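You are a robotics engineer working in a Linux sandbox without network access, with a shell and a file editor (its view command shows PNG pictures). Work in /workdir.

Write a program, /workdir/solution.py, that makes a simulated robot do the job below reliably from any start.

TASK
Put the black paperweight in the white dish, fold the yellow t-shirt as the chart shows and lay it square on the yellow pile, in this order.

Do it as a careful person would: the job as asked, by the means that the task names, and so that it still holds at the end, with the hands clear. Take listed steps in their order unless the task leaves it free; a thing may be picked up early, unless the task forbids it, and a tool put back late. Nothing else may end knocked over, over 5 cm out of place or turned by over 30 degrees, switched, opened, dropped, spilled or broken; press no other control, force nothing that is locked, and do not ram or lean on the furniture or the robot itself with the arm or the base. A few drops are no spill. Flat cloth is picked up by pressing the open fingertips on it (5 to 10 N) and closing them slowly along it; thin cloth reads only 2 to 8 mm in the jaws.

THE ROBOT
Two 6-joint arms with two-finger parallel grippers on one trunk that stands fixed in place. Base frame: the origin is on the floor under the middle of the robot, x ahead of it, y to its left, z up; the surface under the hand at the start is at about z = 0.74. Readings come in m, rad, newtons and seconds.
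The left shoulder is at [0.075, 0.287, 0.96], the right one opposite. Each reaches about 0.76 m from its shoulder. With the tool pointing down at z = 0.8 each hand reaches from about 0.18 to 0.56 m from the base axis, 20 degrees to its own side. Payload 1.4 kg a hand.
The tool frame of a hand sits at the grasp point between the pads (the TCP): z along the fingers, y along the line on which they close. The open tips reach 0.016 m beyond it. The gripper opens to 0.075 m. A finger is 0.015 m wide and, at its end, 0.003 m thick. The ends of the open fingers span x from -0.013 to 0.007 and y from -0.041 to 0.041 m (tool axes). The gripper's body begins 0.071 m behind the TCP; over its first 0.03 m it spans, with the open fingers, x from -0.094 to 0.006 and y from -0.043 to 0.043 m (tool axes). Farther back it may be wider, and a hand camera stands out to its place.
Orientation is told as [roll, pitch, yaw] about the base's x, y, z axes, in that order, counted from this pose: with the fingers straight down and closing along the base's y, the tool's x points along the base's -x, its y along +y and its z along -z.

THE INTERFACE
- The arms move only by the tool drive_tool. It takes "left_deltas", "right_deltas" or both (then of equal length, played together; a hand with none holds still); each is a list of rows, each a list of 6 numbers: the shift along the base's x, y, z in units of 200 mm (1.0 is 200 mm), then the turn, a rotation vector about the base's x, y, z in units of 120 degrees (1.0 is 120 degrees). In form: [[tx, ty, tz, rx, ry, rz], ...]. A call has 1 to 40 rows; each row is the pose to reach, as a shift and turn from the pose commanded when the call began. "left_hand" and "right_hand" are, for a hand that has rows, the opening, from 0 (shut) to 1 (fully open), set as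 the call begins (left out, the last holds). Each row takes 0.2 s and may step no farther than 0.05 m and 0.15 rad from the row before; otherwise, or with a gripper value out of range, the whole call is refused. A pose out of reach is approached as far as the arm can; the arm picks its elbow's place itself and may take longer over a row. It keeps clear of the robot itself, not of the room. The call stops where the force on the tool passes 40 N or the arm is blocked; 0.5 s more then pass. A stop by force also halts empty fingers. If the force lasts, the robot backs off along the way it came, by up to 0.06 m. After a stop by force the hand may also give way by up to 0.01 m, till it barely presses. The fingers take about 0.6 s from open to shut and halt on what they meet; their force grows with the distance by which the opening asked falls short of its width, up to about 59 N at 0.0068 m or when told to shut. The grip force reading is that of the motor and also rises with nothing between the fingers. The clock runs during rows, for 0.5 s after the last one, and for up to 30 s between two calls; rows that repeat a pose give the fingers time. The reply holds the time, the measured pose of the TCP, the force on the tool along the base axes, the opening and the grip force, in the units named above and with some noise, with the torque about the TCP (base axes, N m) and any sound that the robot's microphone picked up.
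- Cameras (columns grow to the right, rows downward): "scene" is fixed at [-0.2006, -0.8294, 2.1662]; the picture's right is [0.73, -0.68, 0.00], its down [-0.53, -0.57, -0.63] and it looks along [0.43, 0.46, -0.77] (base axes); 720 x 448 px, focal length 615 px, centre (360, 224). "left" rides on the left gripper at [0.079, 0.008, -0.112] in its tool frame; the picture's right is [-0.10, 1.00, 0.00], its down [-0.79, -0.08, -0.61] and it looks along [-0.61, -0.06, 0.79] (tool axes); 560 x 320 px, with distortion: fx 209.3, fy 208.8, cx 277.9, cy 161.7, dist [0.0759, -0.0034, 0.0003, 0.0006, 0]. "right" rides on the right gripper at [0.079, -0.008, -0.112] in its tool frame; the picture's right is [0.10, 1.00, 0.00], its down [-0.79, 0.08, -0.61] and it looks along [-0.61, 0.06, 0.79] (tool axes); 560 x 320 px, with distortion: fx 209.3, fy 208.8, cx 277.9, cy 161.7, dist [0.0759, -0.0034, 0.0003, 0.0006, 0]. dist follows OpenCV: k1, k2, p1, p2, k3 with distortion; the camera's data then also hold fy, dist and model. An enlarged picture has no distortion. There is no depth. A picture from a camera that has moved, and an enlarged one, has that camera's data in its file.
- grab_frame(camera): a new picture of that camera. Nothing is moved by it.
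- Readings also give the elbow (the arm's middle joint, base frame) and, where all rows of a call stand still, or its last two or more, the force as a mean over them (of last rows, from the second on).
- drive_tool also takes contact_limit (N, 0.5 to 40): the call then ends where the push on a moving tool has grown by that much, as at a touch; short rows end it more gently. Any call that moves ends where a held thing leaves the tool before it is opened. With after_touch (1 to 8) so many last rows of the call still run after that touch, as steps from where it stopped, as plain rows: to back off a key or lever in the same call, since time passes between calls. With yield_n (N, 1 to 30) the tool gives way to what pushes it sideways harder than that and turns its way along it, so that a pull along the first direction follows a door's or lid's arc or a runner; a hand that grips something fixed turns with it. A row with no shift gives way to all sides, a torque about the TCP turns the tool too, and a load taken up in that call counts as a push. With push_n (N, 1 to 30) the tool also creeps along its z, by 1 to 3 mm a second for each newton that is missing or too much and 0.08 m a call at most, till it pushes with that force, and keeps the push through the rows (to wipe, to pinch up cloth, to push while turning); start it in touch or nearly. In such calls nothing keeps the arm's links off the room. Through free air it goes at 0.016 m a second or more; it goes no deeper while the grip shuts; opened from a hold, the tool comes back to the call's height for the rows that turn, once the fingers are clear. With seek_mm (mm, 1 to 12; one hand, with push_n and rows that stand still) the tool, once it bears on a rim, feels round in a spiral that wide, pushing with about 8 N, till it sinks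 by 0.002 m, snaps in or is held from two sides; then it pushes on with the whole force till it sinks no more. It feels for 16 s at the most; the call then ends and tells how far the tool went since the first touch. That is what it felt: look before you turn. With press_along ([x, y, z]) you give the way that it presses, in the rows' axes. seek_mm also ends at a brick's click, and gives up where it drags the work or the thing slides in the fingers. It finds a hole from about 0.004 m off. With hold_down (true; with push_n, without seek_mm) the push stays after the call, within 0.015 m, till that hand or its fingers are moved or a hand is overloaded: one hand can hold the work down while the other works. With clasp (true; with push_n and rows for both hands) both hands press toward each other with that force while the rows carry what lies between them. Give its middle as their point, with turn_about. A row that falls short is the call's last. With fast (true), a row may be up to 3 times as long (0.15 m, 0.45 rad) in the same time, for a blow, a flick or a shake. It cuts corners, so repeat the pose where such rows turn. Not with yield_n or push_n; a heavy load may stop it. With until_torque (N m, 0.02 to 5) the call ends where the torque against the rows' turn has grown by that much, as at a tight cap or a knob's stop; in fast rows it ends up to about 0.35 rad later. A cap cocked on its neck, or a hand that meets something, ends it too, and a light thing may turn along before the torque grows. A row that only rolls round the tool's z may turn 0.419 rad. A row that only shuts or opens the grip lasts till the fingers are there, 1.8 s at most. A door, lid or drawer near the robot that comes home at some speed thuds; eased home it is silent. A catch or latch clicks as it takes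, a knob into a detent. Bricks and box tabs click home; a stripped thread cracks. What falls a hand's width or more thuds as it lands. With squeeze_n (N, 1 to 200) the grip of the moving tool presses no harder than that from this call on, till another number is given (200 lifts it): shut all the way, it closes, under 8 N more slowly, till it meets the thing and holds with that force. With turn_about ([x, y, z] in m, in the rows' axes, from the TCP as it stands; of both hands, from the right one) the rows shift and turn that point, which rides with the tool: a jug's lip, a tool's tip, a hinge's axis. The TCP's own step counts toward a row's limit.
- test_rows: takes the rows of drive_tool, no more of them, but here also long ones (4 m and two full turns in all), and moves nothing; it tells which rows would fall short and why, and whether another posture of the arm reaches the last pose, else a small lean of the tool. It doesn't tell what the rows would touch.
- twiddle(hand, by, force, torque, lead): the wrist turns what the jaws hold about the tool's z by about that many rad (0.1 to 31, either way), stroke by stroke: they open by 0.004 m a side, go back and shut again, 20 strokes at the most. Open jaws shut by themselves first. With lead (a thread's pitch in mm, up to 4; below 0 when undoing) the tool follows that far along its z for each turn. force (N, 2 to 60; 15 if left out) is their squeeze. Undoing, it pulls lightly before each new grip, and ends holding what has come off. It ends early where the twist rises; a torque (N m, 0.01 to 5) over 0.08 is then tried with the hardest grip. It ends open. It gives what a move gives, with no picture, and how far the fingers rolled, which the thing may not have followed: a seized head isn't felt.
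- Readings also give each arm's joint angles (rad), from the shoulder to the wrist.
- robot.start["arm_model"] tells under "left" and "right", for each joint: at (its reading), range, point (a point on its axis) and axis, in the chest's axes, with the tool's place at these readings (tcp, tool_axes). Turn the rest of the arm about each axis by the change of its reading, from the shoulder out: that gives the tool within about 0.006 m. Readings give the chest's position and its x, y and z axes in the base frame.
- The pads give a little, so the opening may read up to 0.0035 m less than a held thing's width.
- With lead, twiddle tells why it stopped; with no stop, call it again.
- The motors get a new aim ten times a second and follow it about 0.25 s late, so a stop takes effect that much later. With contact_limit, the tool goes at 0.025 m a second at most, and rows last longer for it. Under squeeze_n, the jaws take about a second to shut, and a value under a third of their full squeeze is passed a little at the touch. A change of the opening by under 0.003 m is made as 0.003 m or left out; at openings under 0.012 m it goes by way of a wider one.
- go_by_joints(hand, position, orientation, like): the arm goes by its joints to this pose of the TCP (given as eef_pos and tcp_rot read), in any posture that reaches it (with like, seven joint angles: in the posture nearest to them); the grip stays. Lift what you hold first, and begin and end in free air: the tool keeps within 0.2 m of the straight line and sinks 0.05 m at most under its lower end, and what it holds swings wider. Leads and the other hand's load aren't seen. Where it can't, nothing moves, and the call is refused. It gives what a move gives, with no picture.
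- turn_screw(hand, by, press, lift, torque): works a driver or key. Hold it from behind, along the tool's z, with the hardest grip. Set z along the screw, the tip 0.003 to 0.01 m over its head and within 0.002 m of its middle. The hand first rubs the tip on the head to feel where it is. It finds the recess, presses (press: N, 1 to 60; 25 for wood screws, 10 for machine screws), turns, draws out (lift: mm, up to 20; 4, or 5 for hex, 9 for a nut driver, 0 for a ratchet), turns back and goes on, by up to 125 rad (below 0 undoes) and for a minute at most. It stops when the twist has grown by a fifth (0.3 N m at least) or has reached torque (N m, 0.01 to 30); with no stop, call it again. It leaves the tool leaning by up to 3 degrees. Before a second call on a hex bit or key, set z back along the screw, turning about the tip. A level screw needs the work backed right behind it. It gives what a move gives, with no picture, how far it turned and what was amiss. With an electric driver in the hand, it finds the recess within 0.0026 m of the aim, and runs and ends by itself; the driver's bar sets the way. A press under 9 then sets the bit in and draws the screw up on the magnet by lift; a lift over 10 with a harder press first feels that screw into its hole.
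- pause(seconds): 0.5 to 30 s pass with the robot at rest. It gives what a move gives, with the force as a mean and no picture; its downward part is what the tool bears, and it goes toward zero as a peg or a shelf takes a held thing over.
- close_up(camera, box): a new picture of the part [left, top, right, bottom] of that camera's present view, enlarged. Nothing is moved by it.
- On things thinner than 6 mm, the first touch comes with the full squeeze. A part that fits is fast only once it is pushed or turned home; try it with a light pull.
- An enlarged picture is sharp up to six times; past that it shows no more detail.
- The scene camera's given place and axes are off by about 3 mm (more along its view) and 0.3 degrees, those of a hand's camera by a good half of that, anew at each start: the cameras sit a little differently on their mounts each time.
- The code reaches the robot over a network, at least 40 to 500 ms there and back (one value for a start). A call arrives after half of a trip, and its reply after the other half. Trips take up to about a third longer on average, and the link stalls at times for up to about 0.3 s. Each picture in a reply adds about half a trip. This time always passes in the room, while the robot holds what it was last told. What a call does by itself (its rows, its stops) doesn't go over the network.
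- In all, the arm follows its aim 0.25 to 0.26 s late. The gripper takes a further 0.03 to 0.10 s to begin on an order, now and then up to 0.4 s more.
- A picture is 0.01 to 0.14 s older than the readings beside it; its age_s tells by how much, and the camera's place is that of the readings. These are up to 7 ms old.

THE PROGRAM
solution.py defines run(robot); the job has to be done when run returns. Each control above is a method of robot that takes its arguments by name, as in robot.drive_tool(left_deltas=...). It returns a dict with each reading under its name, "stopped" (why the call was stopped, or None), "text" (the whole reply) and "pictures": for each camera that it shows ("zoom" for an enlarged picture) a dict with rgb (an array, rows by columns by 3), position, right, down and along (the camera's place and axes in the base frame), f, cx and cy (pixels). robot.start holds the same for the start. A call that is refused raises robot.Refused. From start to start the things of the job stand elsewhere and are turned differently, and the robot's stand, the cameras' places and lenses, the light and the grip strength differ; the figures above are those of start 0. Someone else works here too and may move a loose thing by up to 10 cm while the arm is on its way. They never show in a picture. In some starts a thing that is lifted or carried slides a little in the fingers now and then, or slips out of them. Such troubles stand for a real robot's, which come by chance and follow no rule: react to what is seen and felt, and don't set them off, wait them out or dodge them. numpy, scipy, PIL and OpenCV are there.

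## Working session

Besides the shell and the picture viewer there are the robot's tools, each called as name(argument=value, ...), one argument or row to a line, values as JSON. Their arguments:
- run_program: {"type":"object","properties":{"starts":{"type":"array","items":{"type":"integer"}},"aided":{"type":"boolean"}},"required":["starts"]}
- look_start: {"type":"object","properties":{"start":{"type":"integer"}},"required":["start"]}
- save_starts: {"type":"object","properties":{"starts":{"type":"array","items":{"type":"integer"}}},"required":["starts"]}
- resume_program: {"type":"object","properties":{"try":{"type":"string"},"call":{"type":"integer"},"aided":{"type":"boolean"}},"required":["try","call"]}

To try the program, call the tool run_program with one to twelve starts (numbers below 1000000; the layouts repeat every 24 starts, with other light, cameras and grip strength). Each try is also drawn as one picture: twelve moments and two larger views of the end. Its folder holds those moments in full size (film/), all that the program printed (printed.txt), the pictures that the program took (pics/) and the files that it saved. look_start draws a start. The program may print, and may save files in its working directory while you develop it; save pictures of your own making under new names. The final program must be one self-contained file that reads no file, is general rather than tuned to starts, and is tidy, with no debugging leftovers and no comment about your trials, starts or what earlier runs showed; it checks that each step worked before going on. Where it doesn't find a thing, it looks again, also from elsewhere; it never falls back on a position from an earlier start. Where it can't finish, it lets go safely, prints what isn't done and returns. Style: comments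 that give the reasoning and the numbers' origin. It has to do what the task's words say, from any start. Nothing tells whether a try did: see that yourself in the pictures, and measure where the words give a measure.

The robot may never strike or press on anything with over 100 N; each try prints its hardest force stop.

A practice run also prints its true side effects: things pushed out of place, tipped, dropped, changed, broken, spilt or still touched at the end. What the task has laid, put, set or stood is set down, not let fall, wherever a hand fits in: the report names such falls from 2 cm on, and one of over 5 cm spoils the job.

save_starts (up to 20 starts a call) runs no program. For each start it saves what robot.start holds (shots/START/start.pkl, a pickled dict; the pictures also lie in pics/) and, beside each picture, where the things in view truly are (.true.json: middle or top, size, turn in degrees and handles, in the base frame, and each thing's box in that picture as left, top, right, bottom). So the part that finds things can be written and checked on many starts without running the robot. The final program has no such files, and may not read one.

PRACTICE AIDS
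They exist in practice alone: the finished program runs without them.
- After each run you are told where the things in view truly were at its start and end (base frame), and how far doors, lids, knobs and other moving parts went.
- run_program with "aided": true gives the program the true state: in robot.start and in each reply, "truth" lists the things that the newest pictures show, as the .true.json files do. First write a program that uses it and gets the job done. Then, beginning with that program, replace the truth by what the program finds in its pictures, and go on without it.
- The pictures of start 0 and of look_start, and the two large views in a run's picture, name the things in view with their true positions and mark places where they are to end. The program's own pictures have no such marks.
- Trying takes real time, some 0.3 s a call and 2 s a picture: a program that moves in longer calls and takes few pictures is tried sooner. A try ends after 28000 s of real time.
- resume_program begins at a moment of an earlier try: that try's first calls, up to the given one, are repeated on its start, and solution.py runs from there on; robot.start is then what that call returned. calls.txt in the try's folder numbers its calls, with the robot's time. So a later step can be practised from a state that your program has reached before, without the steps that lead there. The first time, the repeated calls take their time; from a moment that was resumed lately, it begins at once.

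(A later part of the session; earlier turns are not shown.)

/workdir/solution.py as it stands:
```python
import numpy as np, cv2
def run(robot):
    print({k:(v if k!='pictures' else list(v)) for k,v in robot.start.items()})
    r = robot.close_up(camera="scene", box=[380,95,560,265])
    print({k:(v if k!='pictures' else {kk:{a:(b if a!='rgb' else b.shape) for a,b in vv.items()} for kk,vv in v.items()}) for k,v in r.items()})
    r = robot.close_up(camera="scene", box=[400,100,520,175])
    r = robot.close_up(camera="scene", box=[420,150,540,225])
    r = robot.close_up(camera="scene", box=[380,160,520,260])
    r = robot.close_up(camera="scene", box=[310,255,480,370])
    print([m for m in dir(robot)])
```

View /tmp/ov0.png

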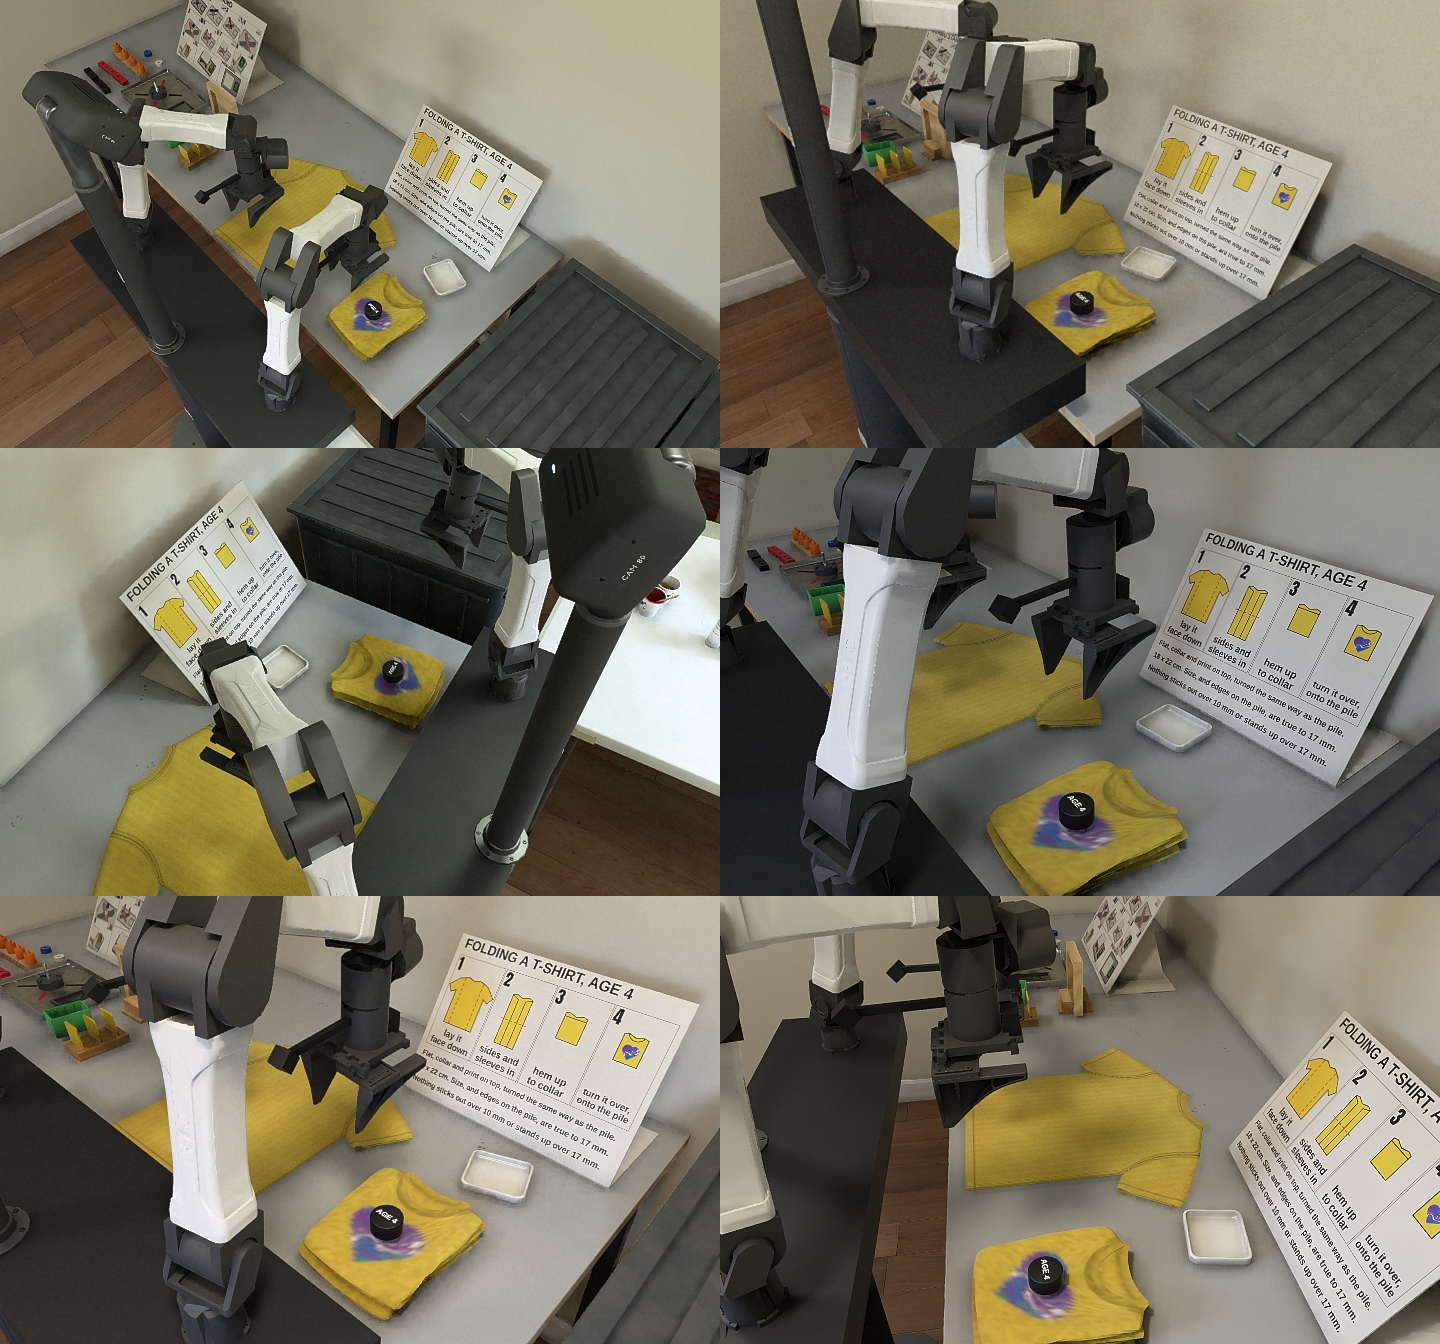

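View /tmp/ov1.png

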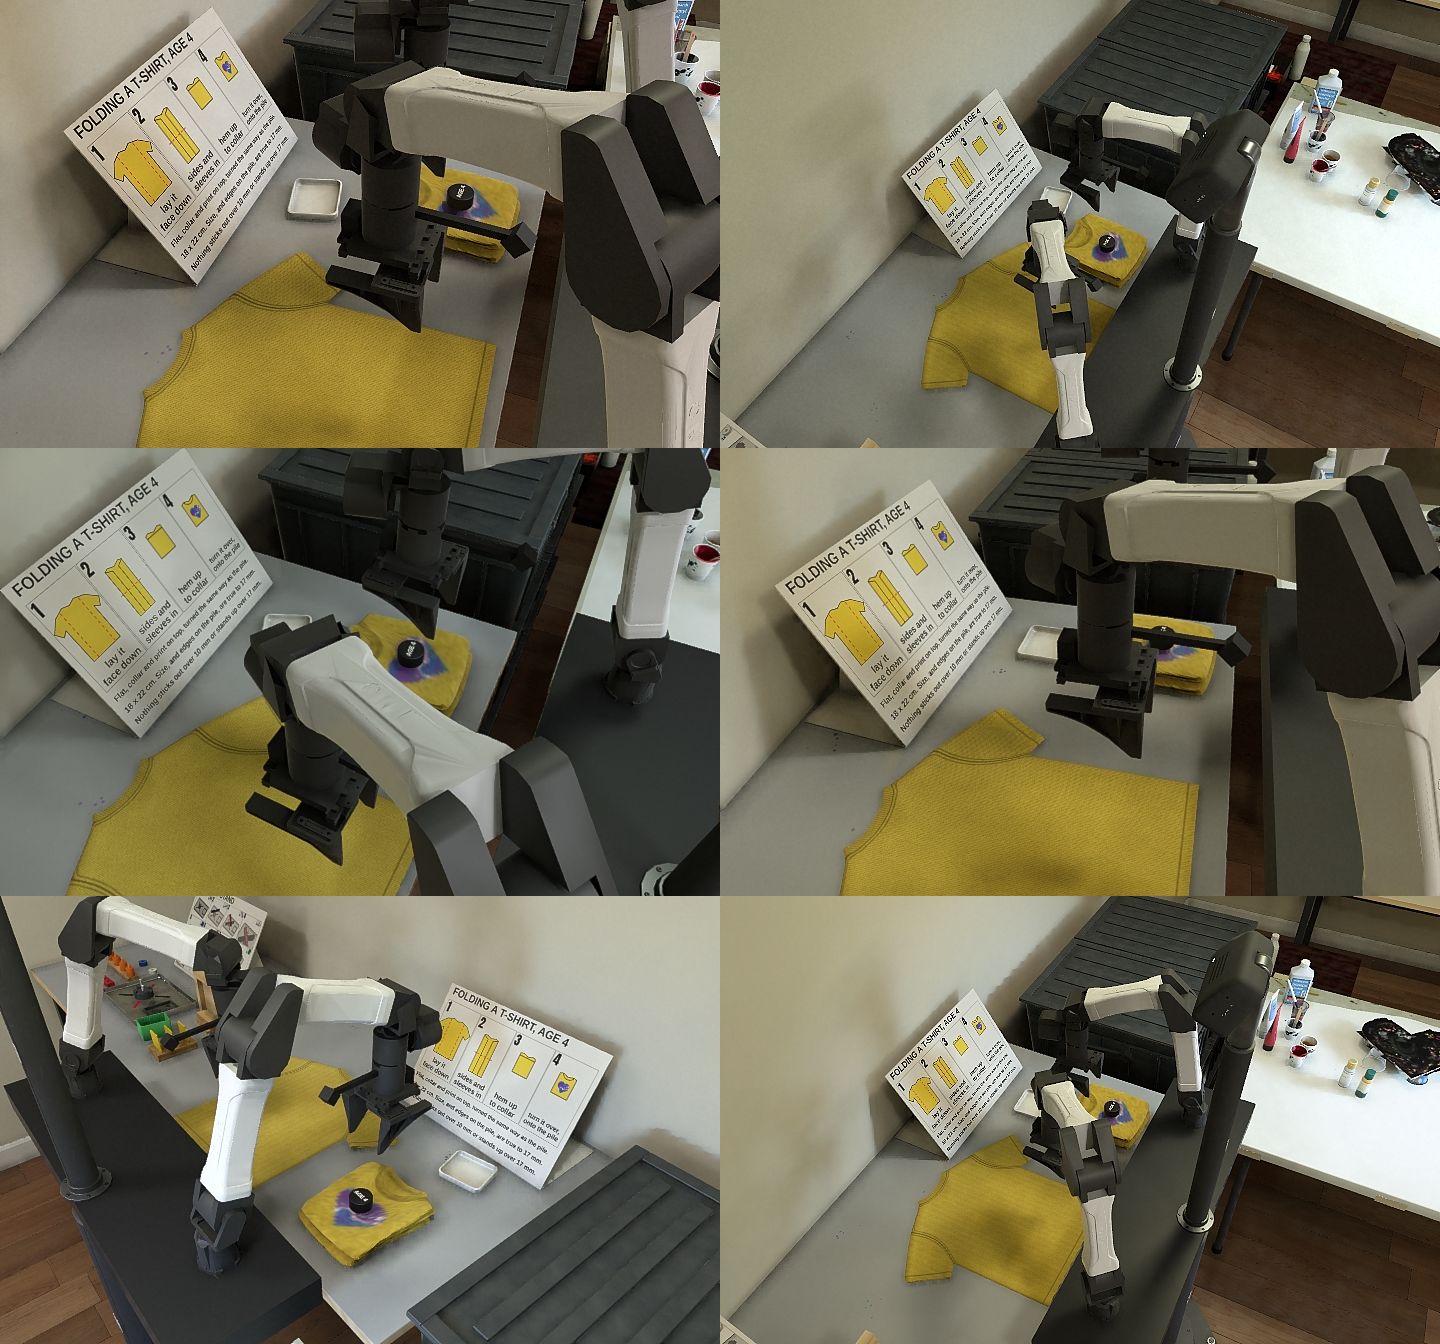

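```bash
mkdir -p /workdir/dev; cd /workdir; cat > dev/kin.py <<'EOF'
import numpy as np, pickle
from scipy.spatial.transform import Rotation as Rot
R0=np.diag([-1.,1.,-1.])
def rpy(r,p,y,deg=True): return Rot.from_euler('xyz',[r,p,y],degrees=deg).as_matrix()@R0
class Arm:
    def __init__(s,m,chest):
        k=[0,1,3,4,5,6]
        s.at=np.array(m['at'])[k]; s.rng=np.array(m['range'])[k]
        s.pt=np.array(m['point'])[k]+chest; s.ax=np.array(m['axis'])[k]; s.ax/=np.linalg.norm(s.ax,axis=1)[:,None]
        s.tcp=np.array(m['tcp'])+chest; s.R=np.array(m['tool_axes']).T
    def fk(s,q,full=False):
        R=np.eye(3);t=np.zeros(3);P=[];A=[]
        for i in range(6):
            P.append(R@s.pt[i]+t);A.append(R@s.ax[i])
            Ri=Rot.from_rotvec(s.ax[i]*(q[i]-s.at[i])).as_matrix()
            t=t+R@(s.pt[i]-Ri@s.pt[i]);R=R@Ri
        if full: return R@s.tcp+t,R@s.R,np.array(P),np.array(A)
        return R@s.tcp+t,R@s.R
    def ik(s,p,R,q=None,it=60):
        q=s.at.copy() if q is None else np.array(q)
        for _ in range(it):
            pp,RR,P,A=s.fk(q,True)
            e=np.r_[p-pp,0.3*Rot.from_matrix(R@RR.T).as_rotvec()]
            if np.abs(e).max()<1e-4:break
            J=np.r_[np.cross(A,pp-P).T,0.3*A.T]
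            dq=J.T@np.linalg.solve(J@J.T+1e-4*np.eye(6),e)
            q=np.clip(q+dq*min(1,0.4/np.abs(dq).max()),s.rng[:,0],s.rng[:,1])
        return q,np.linalg.norm(e)
def load(s=0):
    st=pickle.load(open(f'/workdir/shots/{s}/start.pkl','rb'))
    return {h:Arm(st['arm_model'][h],np.array(st['chest position'])) for h in('left','right')},st
EOF
cat > /tmp/k1.py <<'EOF'
import sys; sys.path.insert(0,'/workdir/dev')
from kin import *
np.set_printoptions(precision=3,suppress=True)
A,st=load(0)
for h in A:
    a=A[h]; print(h,a.rng,a.pt)
a=A['left']
print(np.linalg.norm(np.diff(a.pt,axis=0),axis=1))
# max radial reach at z with tilt, and yaw
for z in (0.755,0.85,0.95,1.05):
  for yaw in (0,45,90):
    out=[]
    for tilt in (0,10,20,30,40,50,60,75,90):
        R=Rot.from_euler('y',-tilt,degrees=True).as_matrix()@rpy(0,0,yaw)
        q=None;ok=[]
        for r in np.r_[np.arange(0.45,0.85,0.01)]:
            q,e=a.ik(np.array([0.06+r,0.3,z]),R,q)
            if e<1e-3: ok.append(r)
        q=None
        for r in np.r_[np.arange(0.45,0.05,-0.01)]:
            q,e=a.ik(np.array([0.06+r,0.3,z]),R,q)
            if e<1e-3: ok.append(r)
        out.append(f'{tilt}:{min(ok):.2f}-{max(ok):.2f}' if ok else f'{tilt}:-')
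    print(z,yaw,out)
EOF
python3 /tmp/k1.py
```

```text
left [[-2.583  3.019]
 [-1.536  2.059]
 [ 0.035  3.054]
 [-1.536  1.536]
 [ 0.035  3.107]
 [-2.059  2.059]] [[0.06  0.3   0.919]
 [0.075 0.287 0.96 ]
 [0.116 0.251 1.218]
 [0.303 0.083 1.236]
 [0.333 0.056 1.163]
 [0.303 0.082 1.127]]
right [[-2.583  3.019]
 [-1.536  2.059]
 [ 0.035  3.054]
 [-1.536  1.536]
 [ 0.035  3.107]
 [-2.059  2.059]] [[ 0.06  -0.3    0.919]
 [ 0.079 -0.294  0.96 ]
 [ 0.142 -0.275  1.216]
 [ 0.382 -0.203  1.19 ]
 [ 0.42  -0.192  1.116]
 [ 0.382 -0.203  1.081]]
[0.046 0.264 0.252 0.084 0.053]
0.755 0 ['0:0.06-0.49', '10:0.10-0.53', '20:0.14-0.57', '30:0.19-0.61', '40:0.23-0.65', '50:0.26-0.69', '60:0.32-0.72', '75:0.46-0.74', '90:0.58-0.75']
0.755 45 ['0:0.07-0.50', '10:0.11-0.54', '20:0.15-0.58', '30:0.20-0.62', '40:0.24-0.66', '50:0.06-0.70', '60:0.08-0.72', '75:0.13-0.74', '90:0.59-0.74']
0.755 90 ['0:0.09-0.53', '10:0.13-0.57', '20:0.18-0.61', '30:0.22-0.65', '40:0.25-0.68', '50:0.06-0.71', '60:0.08-0.73', '75:0.10-0.74', '90:0.10-0.73']
0.85 0 ['0:0.06-0.47', '10:0.06-0.51', '20:0.06-0.56', '30:0.07-0.60', '40:0.12-0.64', '50:0.21-0.68', '60:0.28-0.72', '75:0.34-0.75', '90:0.53-0.77']
0.85 45 ['0:0.06-0.48', '10:0.06-0.53', '20:0.06-0.57', '30:0.06-0.61', '40:0.06-0.65', '50:0.06-0.69', '60:0.08-0.72', '75:0.13-0.76', '90:0.54-0.77']
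0.85 90 ['0:0.06-0.51', '10:0.06-0.56', '20:0.06-0.60', '30:0.06-0.64', '40:0.06-0.68', '50:0.06-0.71', '60:0.08-0.74', '75:0.10-0.76', '90:0.10-0.76']
0.95 0 ['0:0.06-0.41', '10:0.06-0.47', '20:0.06-0.52', '30:0.06-0.57', '40:0.06-0.61', '50:0.10-0.66', '60:0.16-0.70', '75:0.22-0.74', '90:0.34-0.77']
0.95 45 ['0:0.06-0.42', '10:0.06-0.48', '20:0.06-0.53', '30:0.07-0.58', '40:0.09-0.62', '50:0.12-0.67', '60:0.13-0.71', '75:0.16-0.75', '90:0.34-0.77']
0.95 90 ['0:0.06-0.45', '10:0.06-0.52', '20:0.08-0.57', '30:0.09-0.61', '40:0.11-0.66', '50:0.13-0.69', '60:0.14-0.73', '75:0.15-0.76', '90:0.10-0.77']
1.05 0 ['0:-', '10:0.15-0.36', '20:0.11-0.45', '30:0.08-0.50', '40:0.06-0.56', '50:0.06-0.61', '60:0.06-0.66', '75:0.15-0.72', '90:0.22-0.76']
1.05 45 ['0:-', '10:0.15-0.37', '20:0.11-0.46', '30:0.10-0.52', '40:0.11-0.57', '50:0.12-0.62', '60:0.06-0.67', '75:0.16-0.72', '90:0.22-0.76']
1.05 90 ['0:-', '10:0.17-0.41', '20:0.13-0.50', '30:0.12-0.56', '40:0.13-0.61', '50:0.14-0.65', '60:0.15-0.69', '75:0.17-0.74', '90:0.22-0.76']
```

```bash
cd /workdir; cat > dev/lib0.py <<'EOF'
import time
import numpy as np, cv2
from scipy.spatial.transform import Rotation as Rot, Slerp
np.set_printoptions(precision=4, suppress=True, linewidth=170)
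R0 = np.diag([-1., 1., -1.])
BASE = {'left': np.array([0.06, 0.3]), 'right': np.array([0.06, -0.3])}
def Rz(d): return Rot.from_euler('z', d, degrees=True).as_matrix()
def Ry(d): return Rot.from_euler('y', d, degrees=True).as_matrix()
def Rx(d): return Rot.from_euler('x', d, degrees=True).as_matrix()
def ori(yaw, tilt=0, roll=0): return Rz(yaw) @ Rx(roll) @ Ry(-tilt) @ R0
def azim(h, p): return np.degrees(np.arctan2(p[1]-BASE[h][1], p[0]-BASE[h][0]))
def V(*a): return np.array(a, float)
class Bot:
    def __init__(s, robot):
        s.r = robot; s.st = dict(robot.start); s.t0 = time.time(); s.n=0
    def pose(s, h):
        return np.array(s.st[h+'_eef_pos']), Rot.from_euler('xyz', s.st[h+'_tcp_rot']).as_matrix() @ R0
    def call(s, name, **kw):
        r = getattr(s.r, name)(**kw); s.st.update(r); s.n+=1
        return r
    def log(s, tag, hs=('left','right')):
        st=s.st
        for h in hs:
            print(f"[{s.n}] {tag} t={st['time']:.1f} w={time.time()-s.t0:.0f} {h[0]} p={st[h+'_eef_pos']} r={np.degrees(st[h+'_tcp_rot']).round(1)} F={st[h+'_wrist_force']} o={st[h+'_opening']} g={st[h+'_grip_force']} stop={st['stopped']}")
    def path(s, goals, step=0.03, astep=0.12, hold=0, grip=None, tag='', **kw):
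        """goals: hand -> list of (p,R) waypoints (same count)"""
        hs = list(goals); cur = {h: s.pose(h) for h in hs}; rows = {h: [] for h in hs}
        prev = dict(cur)
        for i in range(len(goals[hs[0]])):
            n = 1
            for h in hs:
                p, R = goals[h][i]
                n = max(n, int(np.ceil(np.linalg.norm(p-prev[h][0])/step)), int(np.ceil(Rot.from_matrix(R@prev[h][1].T).magnitude()/astep)))
            for h in hs:
                p, R = goals[h][i]; w = Rot.from_matrix(R@prev[h][1].T).as_rotvec()
                for k in range(1, n+1):
                    rows[h].append((prev[h][0]+(p-prev[h][0])*k/n, Rot.from_rotvec(w*k/n).as_matrix()@prev[h][1]))
                prev[h] = (p, R)
        for h in hs: rows[h] += [rows[h][-1]]*hold
        N = len(rows[hs[0]]); ref = dict(cur)
        for a in range(0, N, 40):
            args = dict(kw)
            for h in hs:
                args[h+'_deltas'] = [list(map(float,np.r_[(p-ref[h][0])/0.2, Rot.from_matrix(R@ref[h][1].T).as_rotvec()/np.radians(120)])) for p, R in rows[h][a:a+40]]
                ref[h] = rows[h][min(a+39, N-1)]
                if grip is not None and a == 0:
                    g = grip[h] if isinstance(grip, dict) else grip
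                    if g is not None: args[h+'_hand'] = g
            r = s.call('drive_tool', **args)
            if r['stopped']: break
        s.log(tag, hs)
        return r
    def go(s, goals, **kw): return s.path({h: [g] for h, g in goals.items()}, **kw)
    def still(s, hs, n=3, grip=None, tag='still', **kw):
        args = dict(kw)
        for h in hs:
            args[h+'_deltas'] = [[0]*6]*n
            if grip is not None: args[h+'_hand'] = grip
        r = s.call('drive_tool', **args); s.log(tag, hs); return r
    def shift(s, hs, d, **kw):
        return s.go({h: (s.pose(h)[0]+np.array(d[h] if isinstance(d,dict) else d), s.pose(h)[1]) for h in hs}, **kw)
    def truth(s, name):
        return [o for o in s.st['truth'] if o['name'] == name][0]
    def zoom(s, p, half=0.15, cam='scene'):
        c = s.r.start['pictures'].get('scene') or s.call('grab_frame',camera='scene')['pictures']['scene']
        d = np.array(p)-c['position']; z = d@c['along']
        u = c['cx']+c['f']*(d@c['right'])/z; v = c['cy']+c['f']*(d@c['down'])/z; w = c['f']*half/z
        return s.call('close_up', camera='scene', box=[int(max(0,u-w*1.6)), int(max(0,v-w)), int(min(720,u+w*1.6)), int(min(448,v+w))])
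EOF
cat > dev/e1.py <<'EOF'
def run(robot):
    b = Bot(robot)
    T = b.truth('yellow t-shirt'); c = np.array(T['own_corners'])
    h='right'
    p = c[0]+V(0.02,0.02,0.05)
    r=b.go({h:(p,ori(0))},grip=0.6,tag='above'); print(r['text'], list(r['pictures']))
    r=b.go({h:(p,ori(0))},tag='corr')
    r=b.go({h:(p-V(0,0,0.025),ori(0))},tag='low')
    r=b.still([h],n=8,push_n=7,tag='push'); print(r['text'])
    b.zoom(c[0],0.1)
    r=b.still([h],n=8,push_n=7,grip=0,squeeze_n=30,tag='pinch'); print(r['text'])
    b.zoom(c[0],0.1)
    b.call('grab_frame',camera=h)
    r=b.shift([h],V(0,0.02,0.06),tag='lift')
    b.zoom(c[0],0.1)
    b.call('grab_frame',camera=h)
    r=b.shift([h],V(0,0.12,0.0),tag='over')
    b.zoom(c[0],0.2)
    r=b.shift([h],V(0,0.0,-0.04),tag='down')
    r=b.still([h],grip=0.5,tag='open')
    r=b.shift([h],V(0,0.0,0.1),tag='up')
    b.zoom(c[0],0.2)
    print(b.truth('yellow t-shirt'))
EOF
cat dev/lib0.py dev/e1.py > solution.py
```

```text
(no output)
```

run_program(
  starts=[5],
  aided=true,
)

```text
start 5: the program ran to its end; ended at 14 s after 17 calls; force stops 0; side effects: none; picture: runs/004_start5/film.png
truly, at the start (base frame, m): black paperweight middle [0.389, -0.257, 0.794], turned -89.0 degrees; tee dish top [0.652, -0.187, 0.744], turned -100.0 degrees; yellow t-shirt middle [0.512, 0.146, 0.742], its own corners (two of the hem, then the upper outer ends) [[0.28, -0.02, 0.742], [0.281, 0.313, 0.742], [0.628, 0.398, 0.743], [0.626, -0.107, 0.743]], the middle of its top edge [0.715, 0.145, 0.742], 100% lying open; folded yellow t-shirt middle [0.407, -0.259, 0.771], turned -88.0 degrees; folded yellow t-shirt middle [0.405, -0.255, 0.75], turned -90.0 degrees
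truly, at the end (base frame, m): black paperweight middle [0.389, -0.257, 0.794], turned -89.0 degrees; tee dish top [0.652, -0.187, 0.744], turned -100.0 degrees; yellow t-shirt middle [0.512, 0.146, 0.742], its own corners (two of the hem, then the upper outer ends) [[0.28, -0.02, 0.742], [0.281, 0.313, 0.742], [0.628, 0.398, 0.743], [0.626, -0.107, 0.743]], the middle of its top edge [0.715, 0.145, 0.742], 100% lying open; folded yellow t-shirt middle [0.405, -0.255, 0.75], turned -90.0 degrees; folded yellow t-shirt middle [0.407, -0.259, 0.771], turned -88.0 degrees; white dish middle [0.652, -0.187, 0.748], turned -100.0 degrees
ht_eef_pos: [0.3005, -0.0438, 0.8564]
right_tcp_rot: [0.021, -0.007, 0.001]
right_wrist_force: [0.5, -0.8, 1.5]
right_mean force: [-0.17, -0.82, 1.39]
right_wrist_torque: [-0.02, 0.02, 0.0]
right_opening: 0.045
right_grip_force: 0.1
right_joint angles: [0.728, 0.492, 0.0, 1.709, 0.922, 1.559, 0.728]
right_elbow: [0.1679, -0.204, 1.1931]
right hand out of reach, approached as far as the arm can: row 3 (row 3: the arm would meet the robot's body; short by 0.0 m and 0.0 rad)
right joints allow a turn about the tool's z of: [1.222, 0.0]
chest position: [-0.0001, 0.0, 0.9599]
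chest axes: [[1.0, 0.0, 0.0], [0.0, 1.0, 0.0], [0.0, 0.0, 1.0]]
[6] pinch t=8.5 w=8 r p=[0.3008, -0.0428, 0.832] r=[ 1.  -0.6 -0.2] F=[-0.1, -0.4, 1.0] o=0.0 g=34.7 stop=None
time: 8.5
left_eef_pos: [0.3111, 0.1091, 0.9537]
left_tcp_rot: [0.016, 0.016, -0.01]
left_wrist_force: [0.4, 0.6, -0.3]
left_mean force: [-0.13, 0.69, -0.16]
left_wrist_torque: [0.06, -0.01, 0.0]
left_opening: 0.075
left_grip_force: 0.0
left_joint angles: [0.578, 0.328, 0.0, 1.548, 1.286, 1.576, 0.567]
left_elbow: [0.148, 0.243, 1.21]
right_eef_pos: [0.3008, -0.0428, 0.832]
right_tcp_rot: [0.018, -0.01, -0.004]
right_wrist_force: [-0.1, -0.4, 1.0]
right_mean force: [0.13, -0.62, 1.27]
right_wrist_torque: [-0.02, 0.09, 0.04]
right_opening: 0.0
right_grip_force: 34.7
right_joint angles: [0.731, 0.534, 0.0, 1.749, 0.84, 1.564, 0.735]
right_elbow: [0.1751, -0.1969, 1.187]
right joints allow a turn about the tool's z of: [1.222, 0.0]
chest position: [-0.0001, 0.0, 0.9599]
chest axes: [[1.0, 0.0, 0.0], [0.0, 1.0, 0.0], [0.0, 0.0, 1.0]]
[9] lift t=9.5 w=10 r p=[0.3008, -0.0423, 0.8321] r=[ 1.1 -0.6 -0.1] F=[-0.8, -1.5, -0.1] o=0.0 g=34.7 stop=None
[12] over t=10.5 w=12 r p=[0.3008, -0.0423, 0.832] r=[ 1.1 -0.6 -0.1] F=[-0.9, -1.3, -0.3] o=0.0 g=34.7 stop=None
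[14] down t=11.6 w=14 r p=[0.2975, -0.0446, 0.7931] r=[ 0.1  0.3 -0.1] F=[0.5, -0.3, 0.6] o=0.0 g=34.7 stop=None
[15] open t=13.0 w=15 r p=[0.3002, -0.042, 0.7924] r=[ 0.7 -0.2 -0.1] F=[0.3, 0.9, 1.6] o=0.0381 g=0.2 stop=None
[16] up t=13.9 w=15 r p=[0.2955, -0.0461, 0.8224] r=[-0.1  0.6 -0.1] F=[0.7, 0.8, -0.7] o=0.0381 g=0.2 stop=None
{'name': 'yellow t-shirt', 'centre': [0.512, 0.146, 0.742], 'corners': [[0.28, -0.02, 0.742], [0.626, -0.107, 0.743], [0.628, 0.398, 0.743], [0.281, 0.313, 0.742]], 'top_z': 0.748, 'own_corners': [[0.28, -0.02, 0.742], [0.281, 0.313, 0.742], [0.628, 0.398, 0.743], [0.626, -0.107, 0.743]], 'lies_open': 1.0, 'neck': [0.715, 0.145, 0.742]}
```

```bash
cd /workdir; head -c 3500 runs/004_start5/printed.txt
```

```text
[1] above t=2.2 w=2 r p=[0.2958, -0.0484, 0.8602] r=[0.3 0.7 0.3] F=[-0.4, -2.3, 1.4] o=0.045 g=0.0 stop=None
time: 2.2
left_eef_pos: [0.3113, 0.1067, 0.9539]
left_tcp_rot: [0.004, 0.014, -0.014]
left_wrist_force: [-0.4, 1.5, -0.3]
left_wrist_torque: [-0.13, -0.05, 0.11]
left_opening: 0.075
left_grip_force: 0.0
left_joint angles: [0.579, 0.328, 0.0, 1.548, 1.279, 1.566, 0.565]
left_elbow: [0.1479, 0.2421, 1.2099]
right_eef_pos: [0.2958, -0.0484, 0.8602]
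right_tcp_rot: [0.005, 0.012, 0.005]
right_wrist_force: [-0.4, -2.3, 1.4]
right_wrist_torque: [-0.02, 0.07, 0.02]
right_opening: 0.045
right_grip_force: 0.0
right_joint angles: [0.728, 0.487, 0.0, 1.703, 0.956, 1.559, 0.723]
right_elbow: [0.1672, -0.2051, 1.1931]
right hand out of reach, approached as far as the arm can: row 8 (row 8: the arm would meet the other arm; short by 0.018 m and 0.0 rad)
right joints allow a turn about the tool's z of: [1.222, 0.0]
chest position: [-0.0001, 0.0, 0.9599]
chest axes: [[1.0, 0.0, 0.0], [0.0, 1.0, 0.0], [0.0, 0.0, 1.0]] []
[2] corr t=2.9 w=2 r p=[0.2959, -0.0482, 0.8601] r=[0.4 0.7 0.1] F=[-0.6, -0.7, 0.5] o=0.045 g=0.0 stop=None
[3] low t=3.7 w=3 r p=[0.296, -0.0481, 0.8601] r=[0.4 0.6 0.1] F=[-1.0, -0.9, 0.6] o=0.045 g=0.1 stop=None
[4] push t=4.9 w=4 r p=[0.3005, -0.0438, 0.8564] r=[ 1.2 -0.4  0.1] F=[0.5, -0.8, 1.5] o=0.045 g=0.1 stop=None
time: 4.9
left_eef_pos: [0.3124, 0.1076, 0.9536]
left_tcp_rot: [0.009, 0.01, -0.012]
left_wrist_force: [1.0, 1.6, 0.5]
left_mean force: [0.37, 0.94, -0.42]
left_wrist_torque: [-0.12, 0.04, 0.09]
left_opening: 0.075
left_grip_force: 0.0
left_joint angles: [0.578, 0.328, 0.0, 1.548, 1.279, 1.573, 0.565]
left_elbow: [0.148, 0.243, 1.21]
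right_eef_pos: [0.3005, -0.0438, 0.8564]
right_tcp_rot: [0.021, -0.007, 0.001]
right_wrist_force: [0.5, -0.8, 1.5]
right_mean force: [-0.17, -0.82, 1.39]
right_wrist_torque: [-0.02, 0.02, 0.0]
right_opening: 0.045
right_grip_force: 0.1
right_joint angles: [0.728, 0.492, 0.0, 1.709, 0.922, 1.559, 0.728]
right_elbow: [0.1679, -0.204, 1.1931]
right hand out of reach, approached as far as the arm can: row 3 (row 3: the arm would meet the robot's body; short by 0.0 m and 0.0 rad)
right joints allow a turn about the tool's z of: [1.222, 0.0]
chest position: [-0.0001, 0.0, 0.9599]
chest axes: [[1.0, 0.0, 0.0], [0.0, 1.0, 0.0], [0.0, 0.0, 1.0]]
[6] pinch t=8.5 w=8 r p=[0.3008, -0.0428, 0.832] r=[ 1.  -0.6 -0.2] F=[-0.1, -0.4, 1.0] o=0.0 g=34.7 stop=None
time: 8.5
left_eef_pos: [0.3111, 0.1091, 0.9537]
left_tcp_rot: [0.016, 0.016, -0.01]
left_wrist_force: [0.4, 0.6, -0.3]
left_mean force: [-0.13, 0.69, -0.16]
left_wrist_torque: [0.06, -0.01, 0.0]
left_opening: 0.075
left_grip_force: 0.0
left_joint angles: [0.578, 0.328, 0.0, 1.548, 1.286, 1.576, 0.567]
left_elbow: [0.148, 0.243, 1.21]
right_eef_pos: [0.3008, -0.0428, 0.832]
right_tcp_rot: [0.018, -0.01, -0.004]
right_wrist_force: [-0.1, -0.4, 1.0]
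right_mean force: [0.13, -0.62, 1.27]
right_wrist_torque: [-0.02, 0.09, 0.04]
right_opening: 0.0
right_grip_force: 34.7
right_joint angles: [0.731, 0.534, 0.0, 1.749, 0.84, 1.564, 0.735]
right_elbow: [0.1751, -0.1969, 1.187]
right joints allow a turn about the tool's z of: [1.222, 0.0]
chest position: [-0.0001, 0.0, 0.9599]
chest axes: [[1.0, 0.0, 0.0], [0.0, 1.0, 0.0], [0.0, 0.0, 1.0]]
[9] lift t=9.5 w=10 r p=[0.3008, -0.0423, 0.8321] r=[ 1.1 -0.6 -0.1] F=[-0.8, -1.5, -0.1] o=0.0 g=34.7 stop=None
[12] over t=10.5 w=12 r p=[0.3008, -0.0423, 0.832] r=[ 1.1 -0.6 -0.1] F=[-0.9, -1.3, -0.3] o=0.0 g=
```

View /workdir/runs/004_start5/film.png

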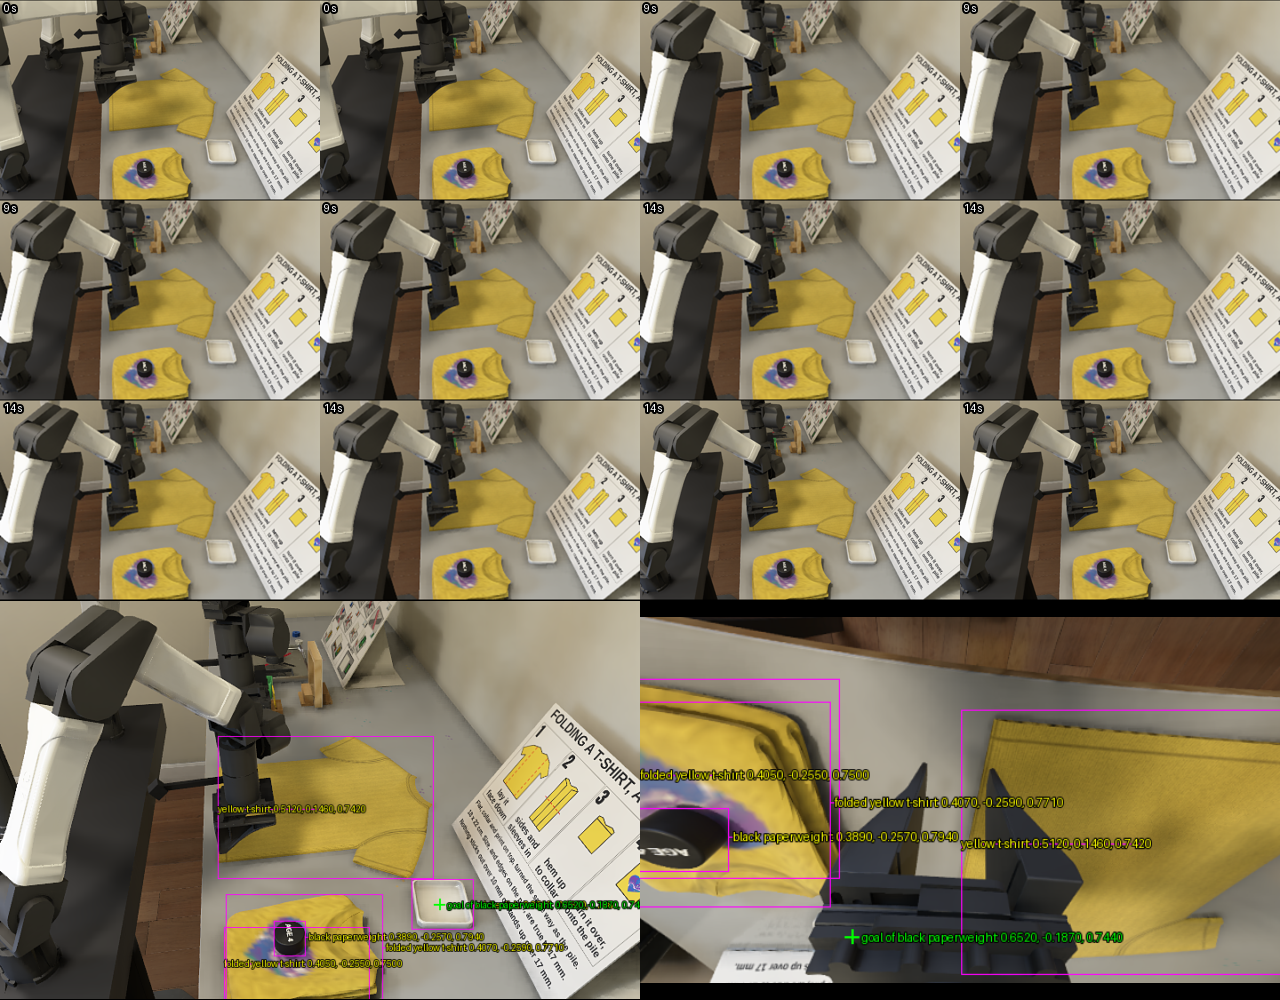

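```bash
cd /workdir; python3 - <<'EOF'
s=open('dev/lib0.py').read()
s=s.replace("""stop={st['stopped']}")
""","""stop={st['stopped']}")
        for l in st['text'].split('\\n'):
            if 'reach' in l or ':' not in l or 'sound' in l or 'hear' in l: print('      !!', l)
""")
open('dev/lib0.py','w').write(s)
s=open('dev/e1.py').read()
s=s.replace("    h='right'\n","    h='right'\n    b.go({'left':(V(0.3,0.42,0.98),ori(20))},tag='park')\n").replace("; print(r['text'], list(r['pictures']))","").replace("; print(r['text'])","")
open('dev/e1.py','w').write(s)
EOF
cat dev/lib0.py dev/e1.py > solution.py
```

```text
(no output)
```

run_program(
  starts=[5],
  aided=true,
)

```text
start 5: the program ran to its end; ended at 20 s after 18 calls; force stops 0; side effects: none; picture: runs/005_start5/film.png
truly, at the start (base frame, m): black paperweight middle [0.389, -0.257, 0.794], turned -89.0 degrees; tee dish top [0.652, -0.187, 0.744], turned -100.0 degrees; yellow t-shirt middle [0.512, 0.146, 0.742], its own corners (two of the hem, then the upper outer ends) [[0.28, -0.02, 0.742], [0.281, 0.313, 0.742], [0.628, 0.398, 0.743], [0.626, -0.107, 0.743]], the middle of its top edge [0.715, 0.145, 0.742], 100% lying open; folded yellow t-shirt middle [0.407, -0.259, 0.771], turned -88.0 degrees; folded yellow t-shirt middle [0.405, -0.255, 0.75], turned -90.0 degrees
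truly, at the end (base frame, m): black paperweight middle [0.389, -0.257, 0.794], turned -89.0 degrees; tee dish top [0.652, -0.187, 0.744], turned -100.0 degrees; yellow t-shirt middle [0.493, 0.157, 0.745], its own corners (two of the hem, then the upper outer ends) [[0.282, 0.147, 0.753], [0.268, 0.298, 0.742], [0.617, 0.389, 0.742], [0.545, -0.08, 0.742]], the middle of its top edge [0.695, 0.133, 0.742], 84% lying open; cup divider middle [0.439, 0.58, 0.778], turned -90.0 degrees; divider block middle [0.4, 0.58, 0.75], turned -90.0 degrees; blank panel middle [0.56, 0.64, 0.818], turned -90.0 degrees; panel rest middle [0.56, 0.64, 0.757], turned -90.0 degrees; folded yellow t-shirt middle [0.405, -0.255, 0.75], turned -90.0 degrees; folded yellow t-shirt middle [0.407, -0.259, 0.771], turned -88.0 degrees
[1] park t=2.8 w=2 l p=[0.2992, 0.4221, 0.9801] r=[ 0.5 -0.8 21.4] F=[-2.7, -0.4, -2.0] o=0.075 g=0.0 stop=None
[2] above t=5.3 w=4 r p=[0.2969, -0.0063, 0.7946] r=[-0.4  1.   0.3] F=[-1.0, -1.9, 0.2] o=0.045 g=0.1 stop=None
[3] corr t=6.1 w=6 r p=[0.3016, 0.0026, 0.7953] r=[ 0.5 -0.4 -0.2] F=[-1.5, -2.1, 1.0] o=0.045 g=0.1 stop=None
[4] low t=6.9 w=6 r p=[0.3034, 0.0052, 0.7704] r=[ 0.3 -0.3 -0.3] F=[0.2, 0.1, 1.0] o=0.045 g=0.1 stop=None
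[5] push t=9.0 w=15 r p=[0.3063, 0.0082, 0.7592] r=[ 1.  -0.9 -0.3] F=[-0.6, -0.2, 7.5] o=0.045 g=0.0 stop=None
[7] pinch t=13.1 w=40 r p=[0.3069, 0.0117, 0.7587] r=[ 1.8 -1.1 -0.3] F=[0.4, -1.1, 8.5] o=0.0034 g=29.8 stop=None
[10] lift t=14.5 w=50 r p=[0.303, 0.0196, 0.7872] r=[-0.3  0.   0. ] F=[0.9, -0.2, -2.0] o=0.0034 g=30.3 stop=None
[13] over t=16.1 w=61 r p=[0.3135, 0.1569, 0.81] r=[ 3.9 -2.7  0.5] F=[-1.2, -1.9, 0.3] o=0.0034 g=30.1 stop=None
[15] down t=17.2 w=67 r p=[0.3062, 0.1458, 0.7732] r=[ 0.8 -0.7  0.2] F=[0.2, -0.5, 1.4] o=0.0034 g=29.3 stop=None
[16] open t=18.6 w=75 r p=[0.3064, 0.1469, 0.7697] r=[ 1.  -0.9  0.2] F=[0.2, 0.0, 0.5] o=0.0375 g=0.1 stop=None
[17] up t=19.7 w=82 r p=[0.3053, 0.145, 0.8216] r=[ 1.  -0.8  0.2] F=[0.5, -1.8, 0.0] o=0.0375 g=0.0 stop=None
      !! right hand out of reach, approached as far as the arm can: row 3 (row 3: joint 4 at its end (1 is at the shoulder); short by 0.013 m and 0.0 rad)
{'name': 'yellow t-shirt', 'centre': [0.493, 0.157, 0.745], 'corners': [[0.533, -0.084, 0.742], [0.704, 0.077, 0.742], [0.607, 0.396, 0.743], [0.268, 0.298, 0.742]], 'top_z': 0.776, 'own_corners': [[0.282, 0.147, 0.753], [0.268, 0.298, 0.742], [0.617, 0.389, 0.742], [0.545, -0.08, 0.742]], 'lies_open': 0.84, 'neck': [0.695, 0.133, 0.742]}
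```

```bash
cd /workdir; cat > dev/sheet.py <<'EOF'
import sys,glob,cv2,numpy as np,os
def last(): return sorted(glob.glob('/workdir/runs/*'))[-1]
args=sys.argv[1:]
d=[x for x in sorted(glob.glob('/workdir/runs/*')) if os.path.basename(x).startswith(args[0])][-1] if args and args[0]!='-' else last()
pat=args[1] if len(args)>1 else 'pics/*.png'
a=int(args[2]) if len(args)>2 else 0; b=int(args[3]) if len(args)>3 else 999
W=int(args[4]) if len(args)>4 else 560
fs=[f for f in sorted(glob.glob(d+'/'+pat)) if not os.path.basename(f).startswith('000_')][a:b]
ims=[]
H=int(W*448/720)
for f in fs:
    im=cv2.imread(f); s=min(W/im.shape[1],H/im.shape[0]); im=cv2.resize(im,None,fx=s,fy=s,interpolation=cv2.INTER_AREA)
    o=np.zeros((H,W,3),np.uint8); o[:im.shape[0],:im.shape[1]]=im[:H,:W]
    cv2.putText(o,os.path.basename(f)[:-4],(3,14),0,0.5,(255,255,255),3);cv2.putText(o,os.path.basename(f)[:-4],(3,14),0,0.5,(0,0,200),1); ims.append(o)
n=max(1,1700//W)
while len(ims)%n: ims.append(np.zeros((H,W,3),np.uint8))
cv2.imwrite('/tmp/sheet.png',np.vstack([np.hstack(ims[i:i+n]) for i in range(0,len(ims),n)]))
print(d,len(fs))
EOF
python3 dev/sheet.py
```

```text
/workdir/runs/005_start5 7
```

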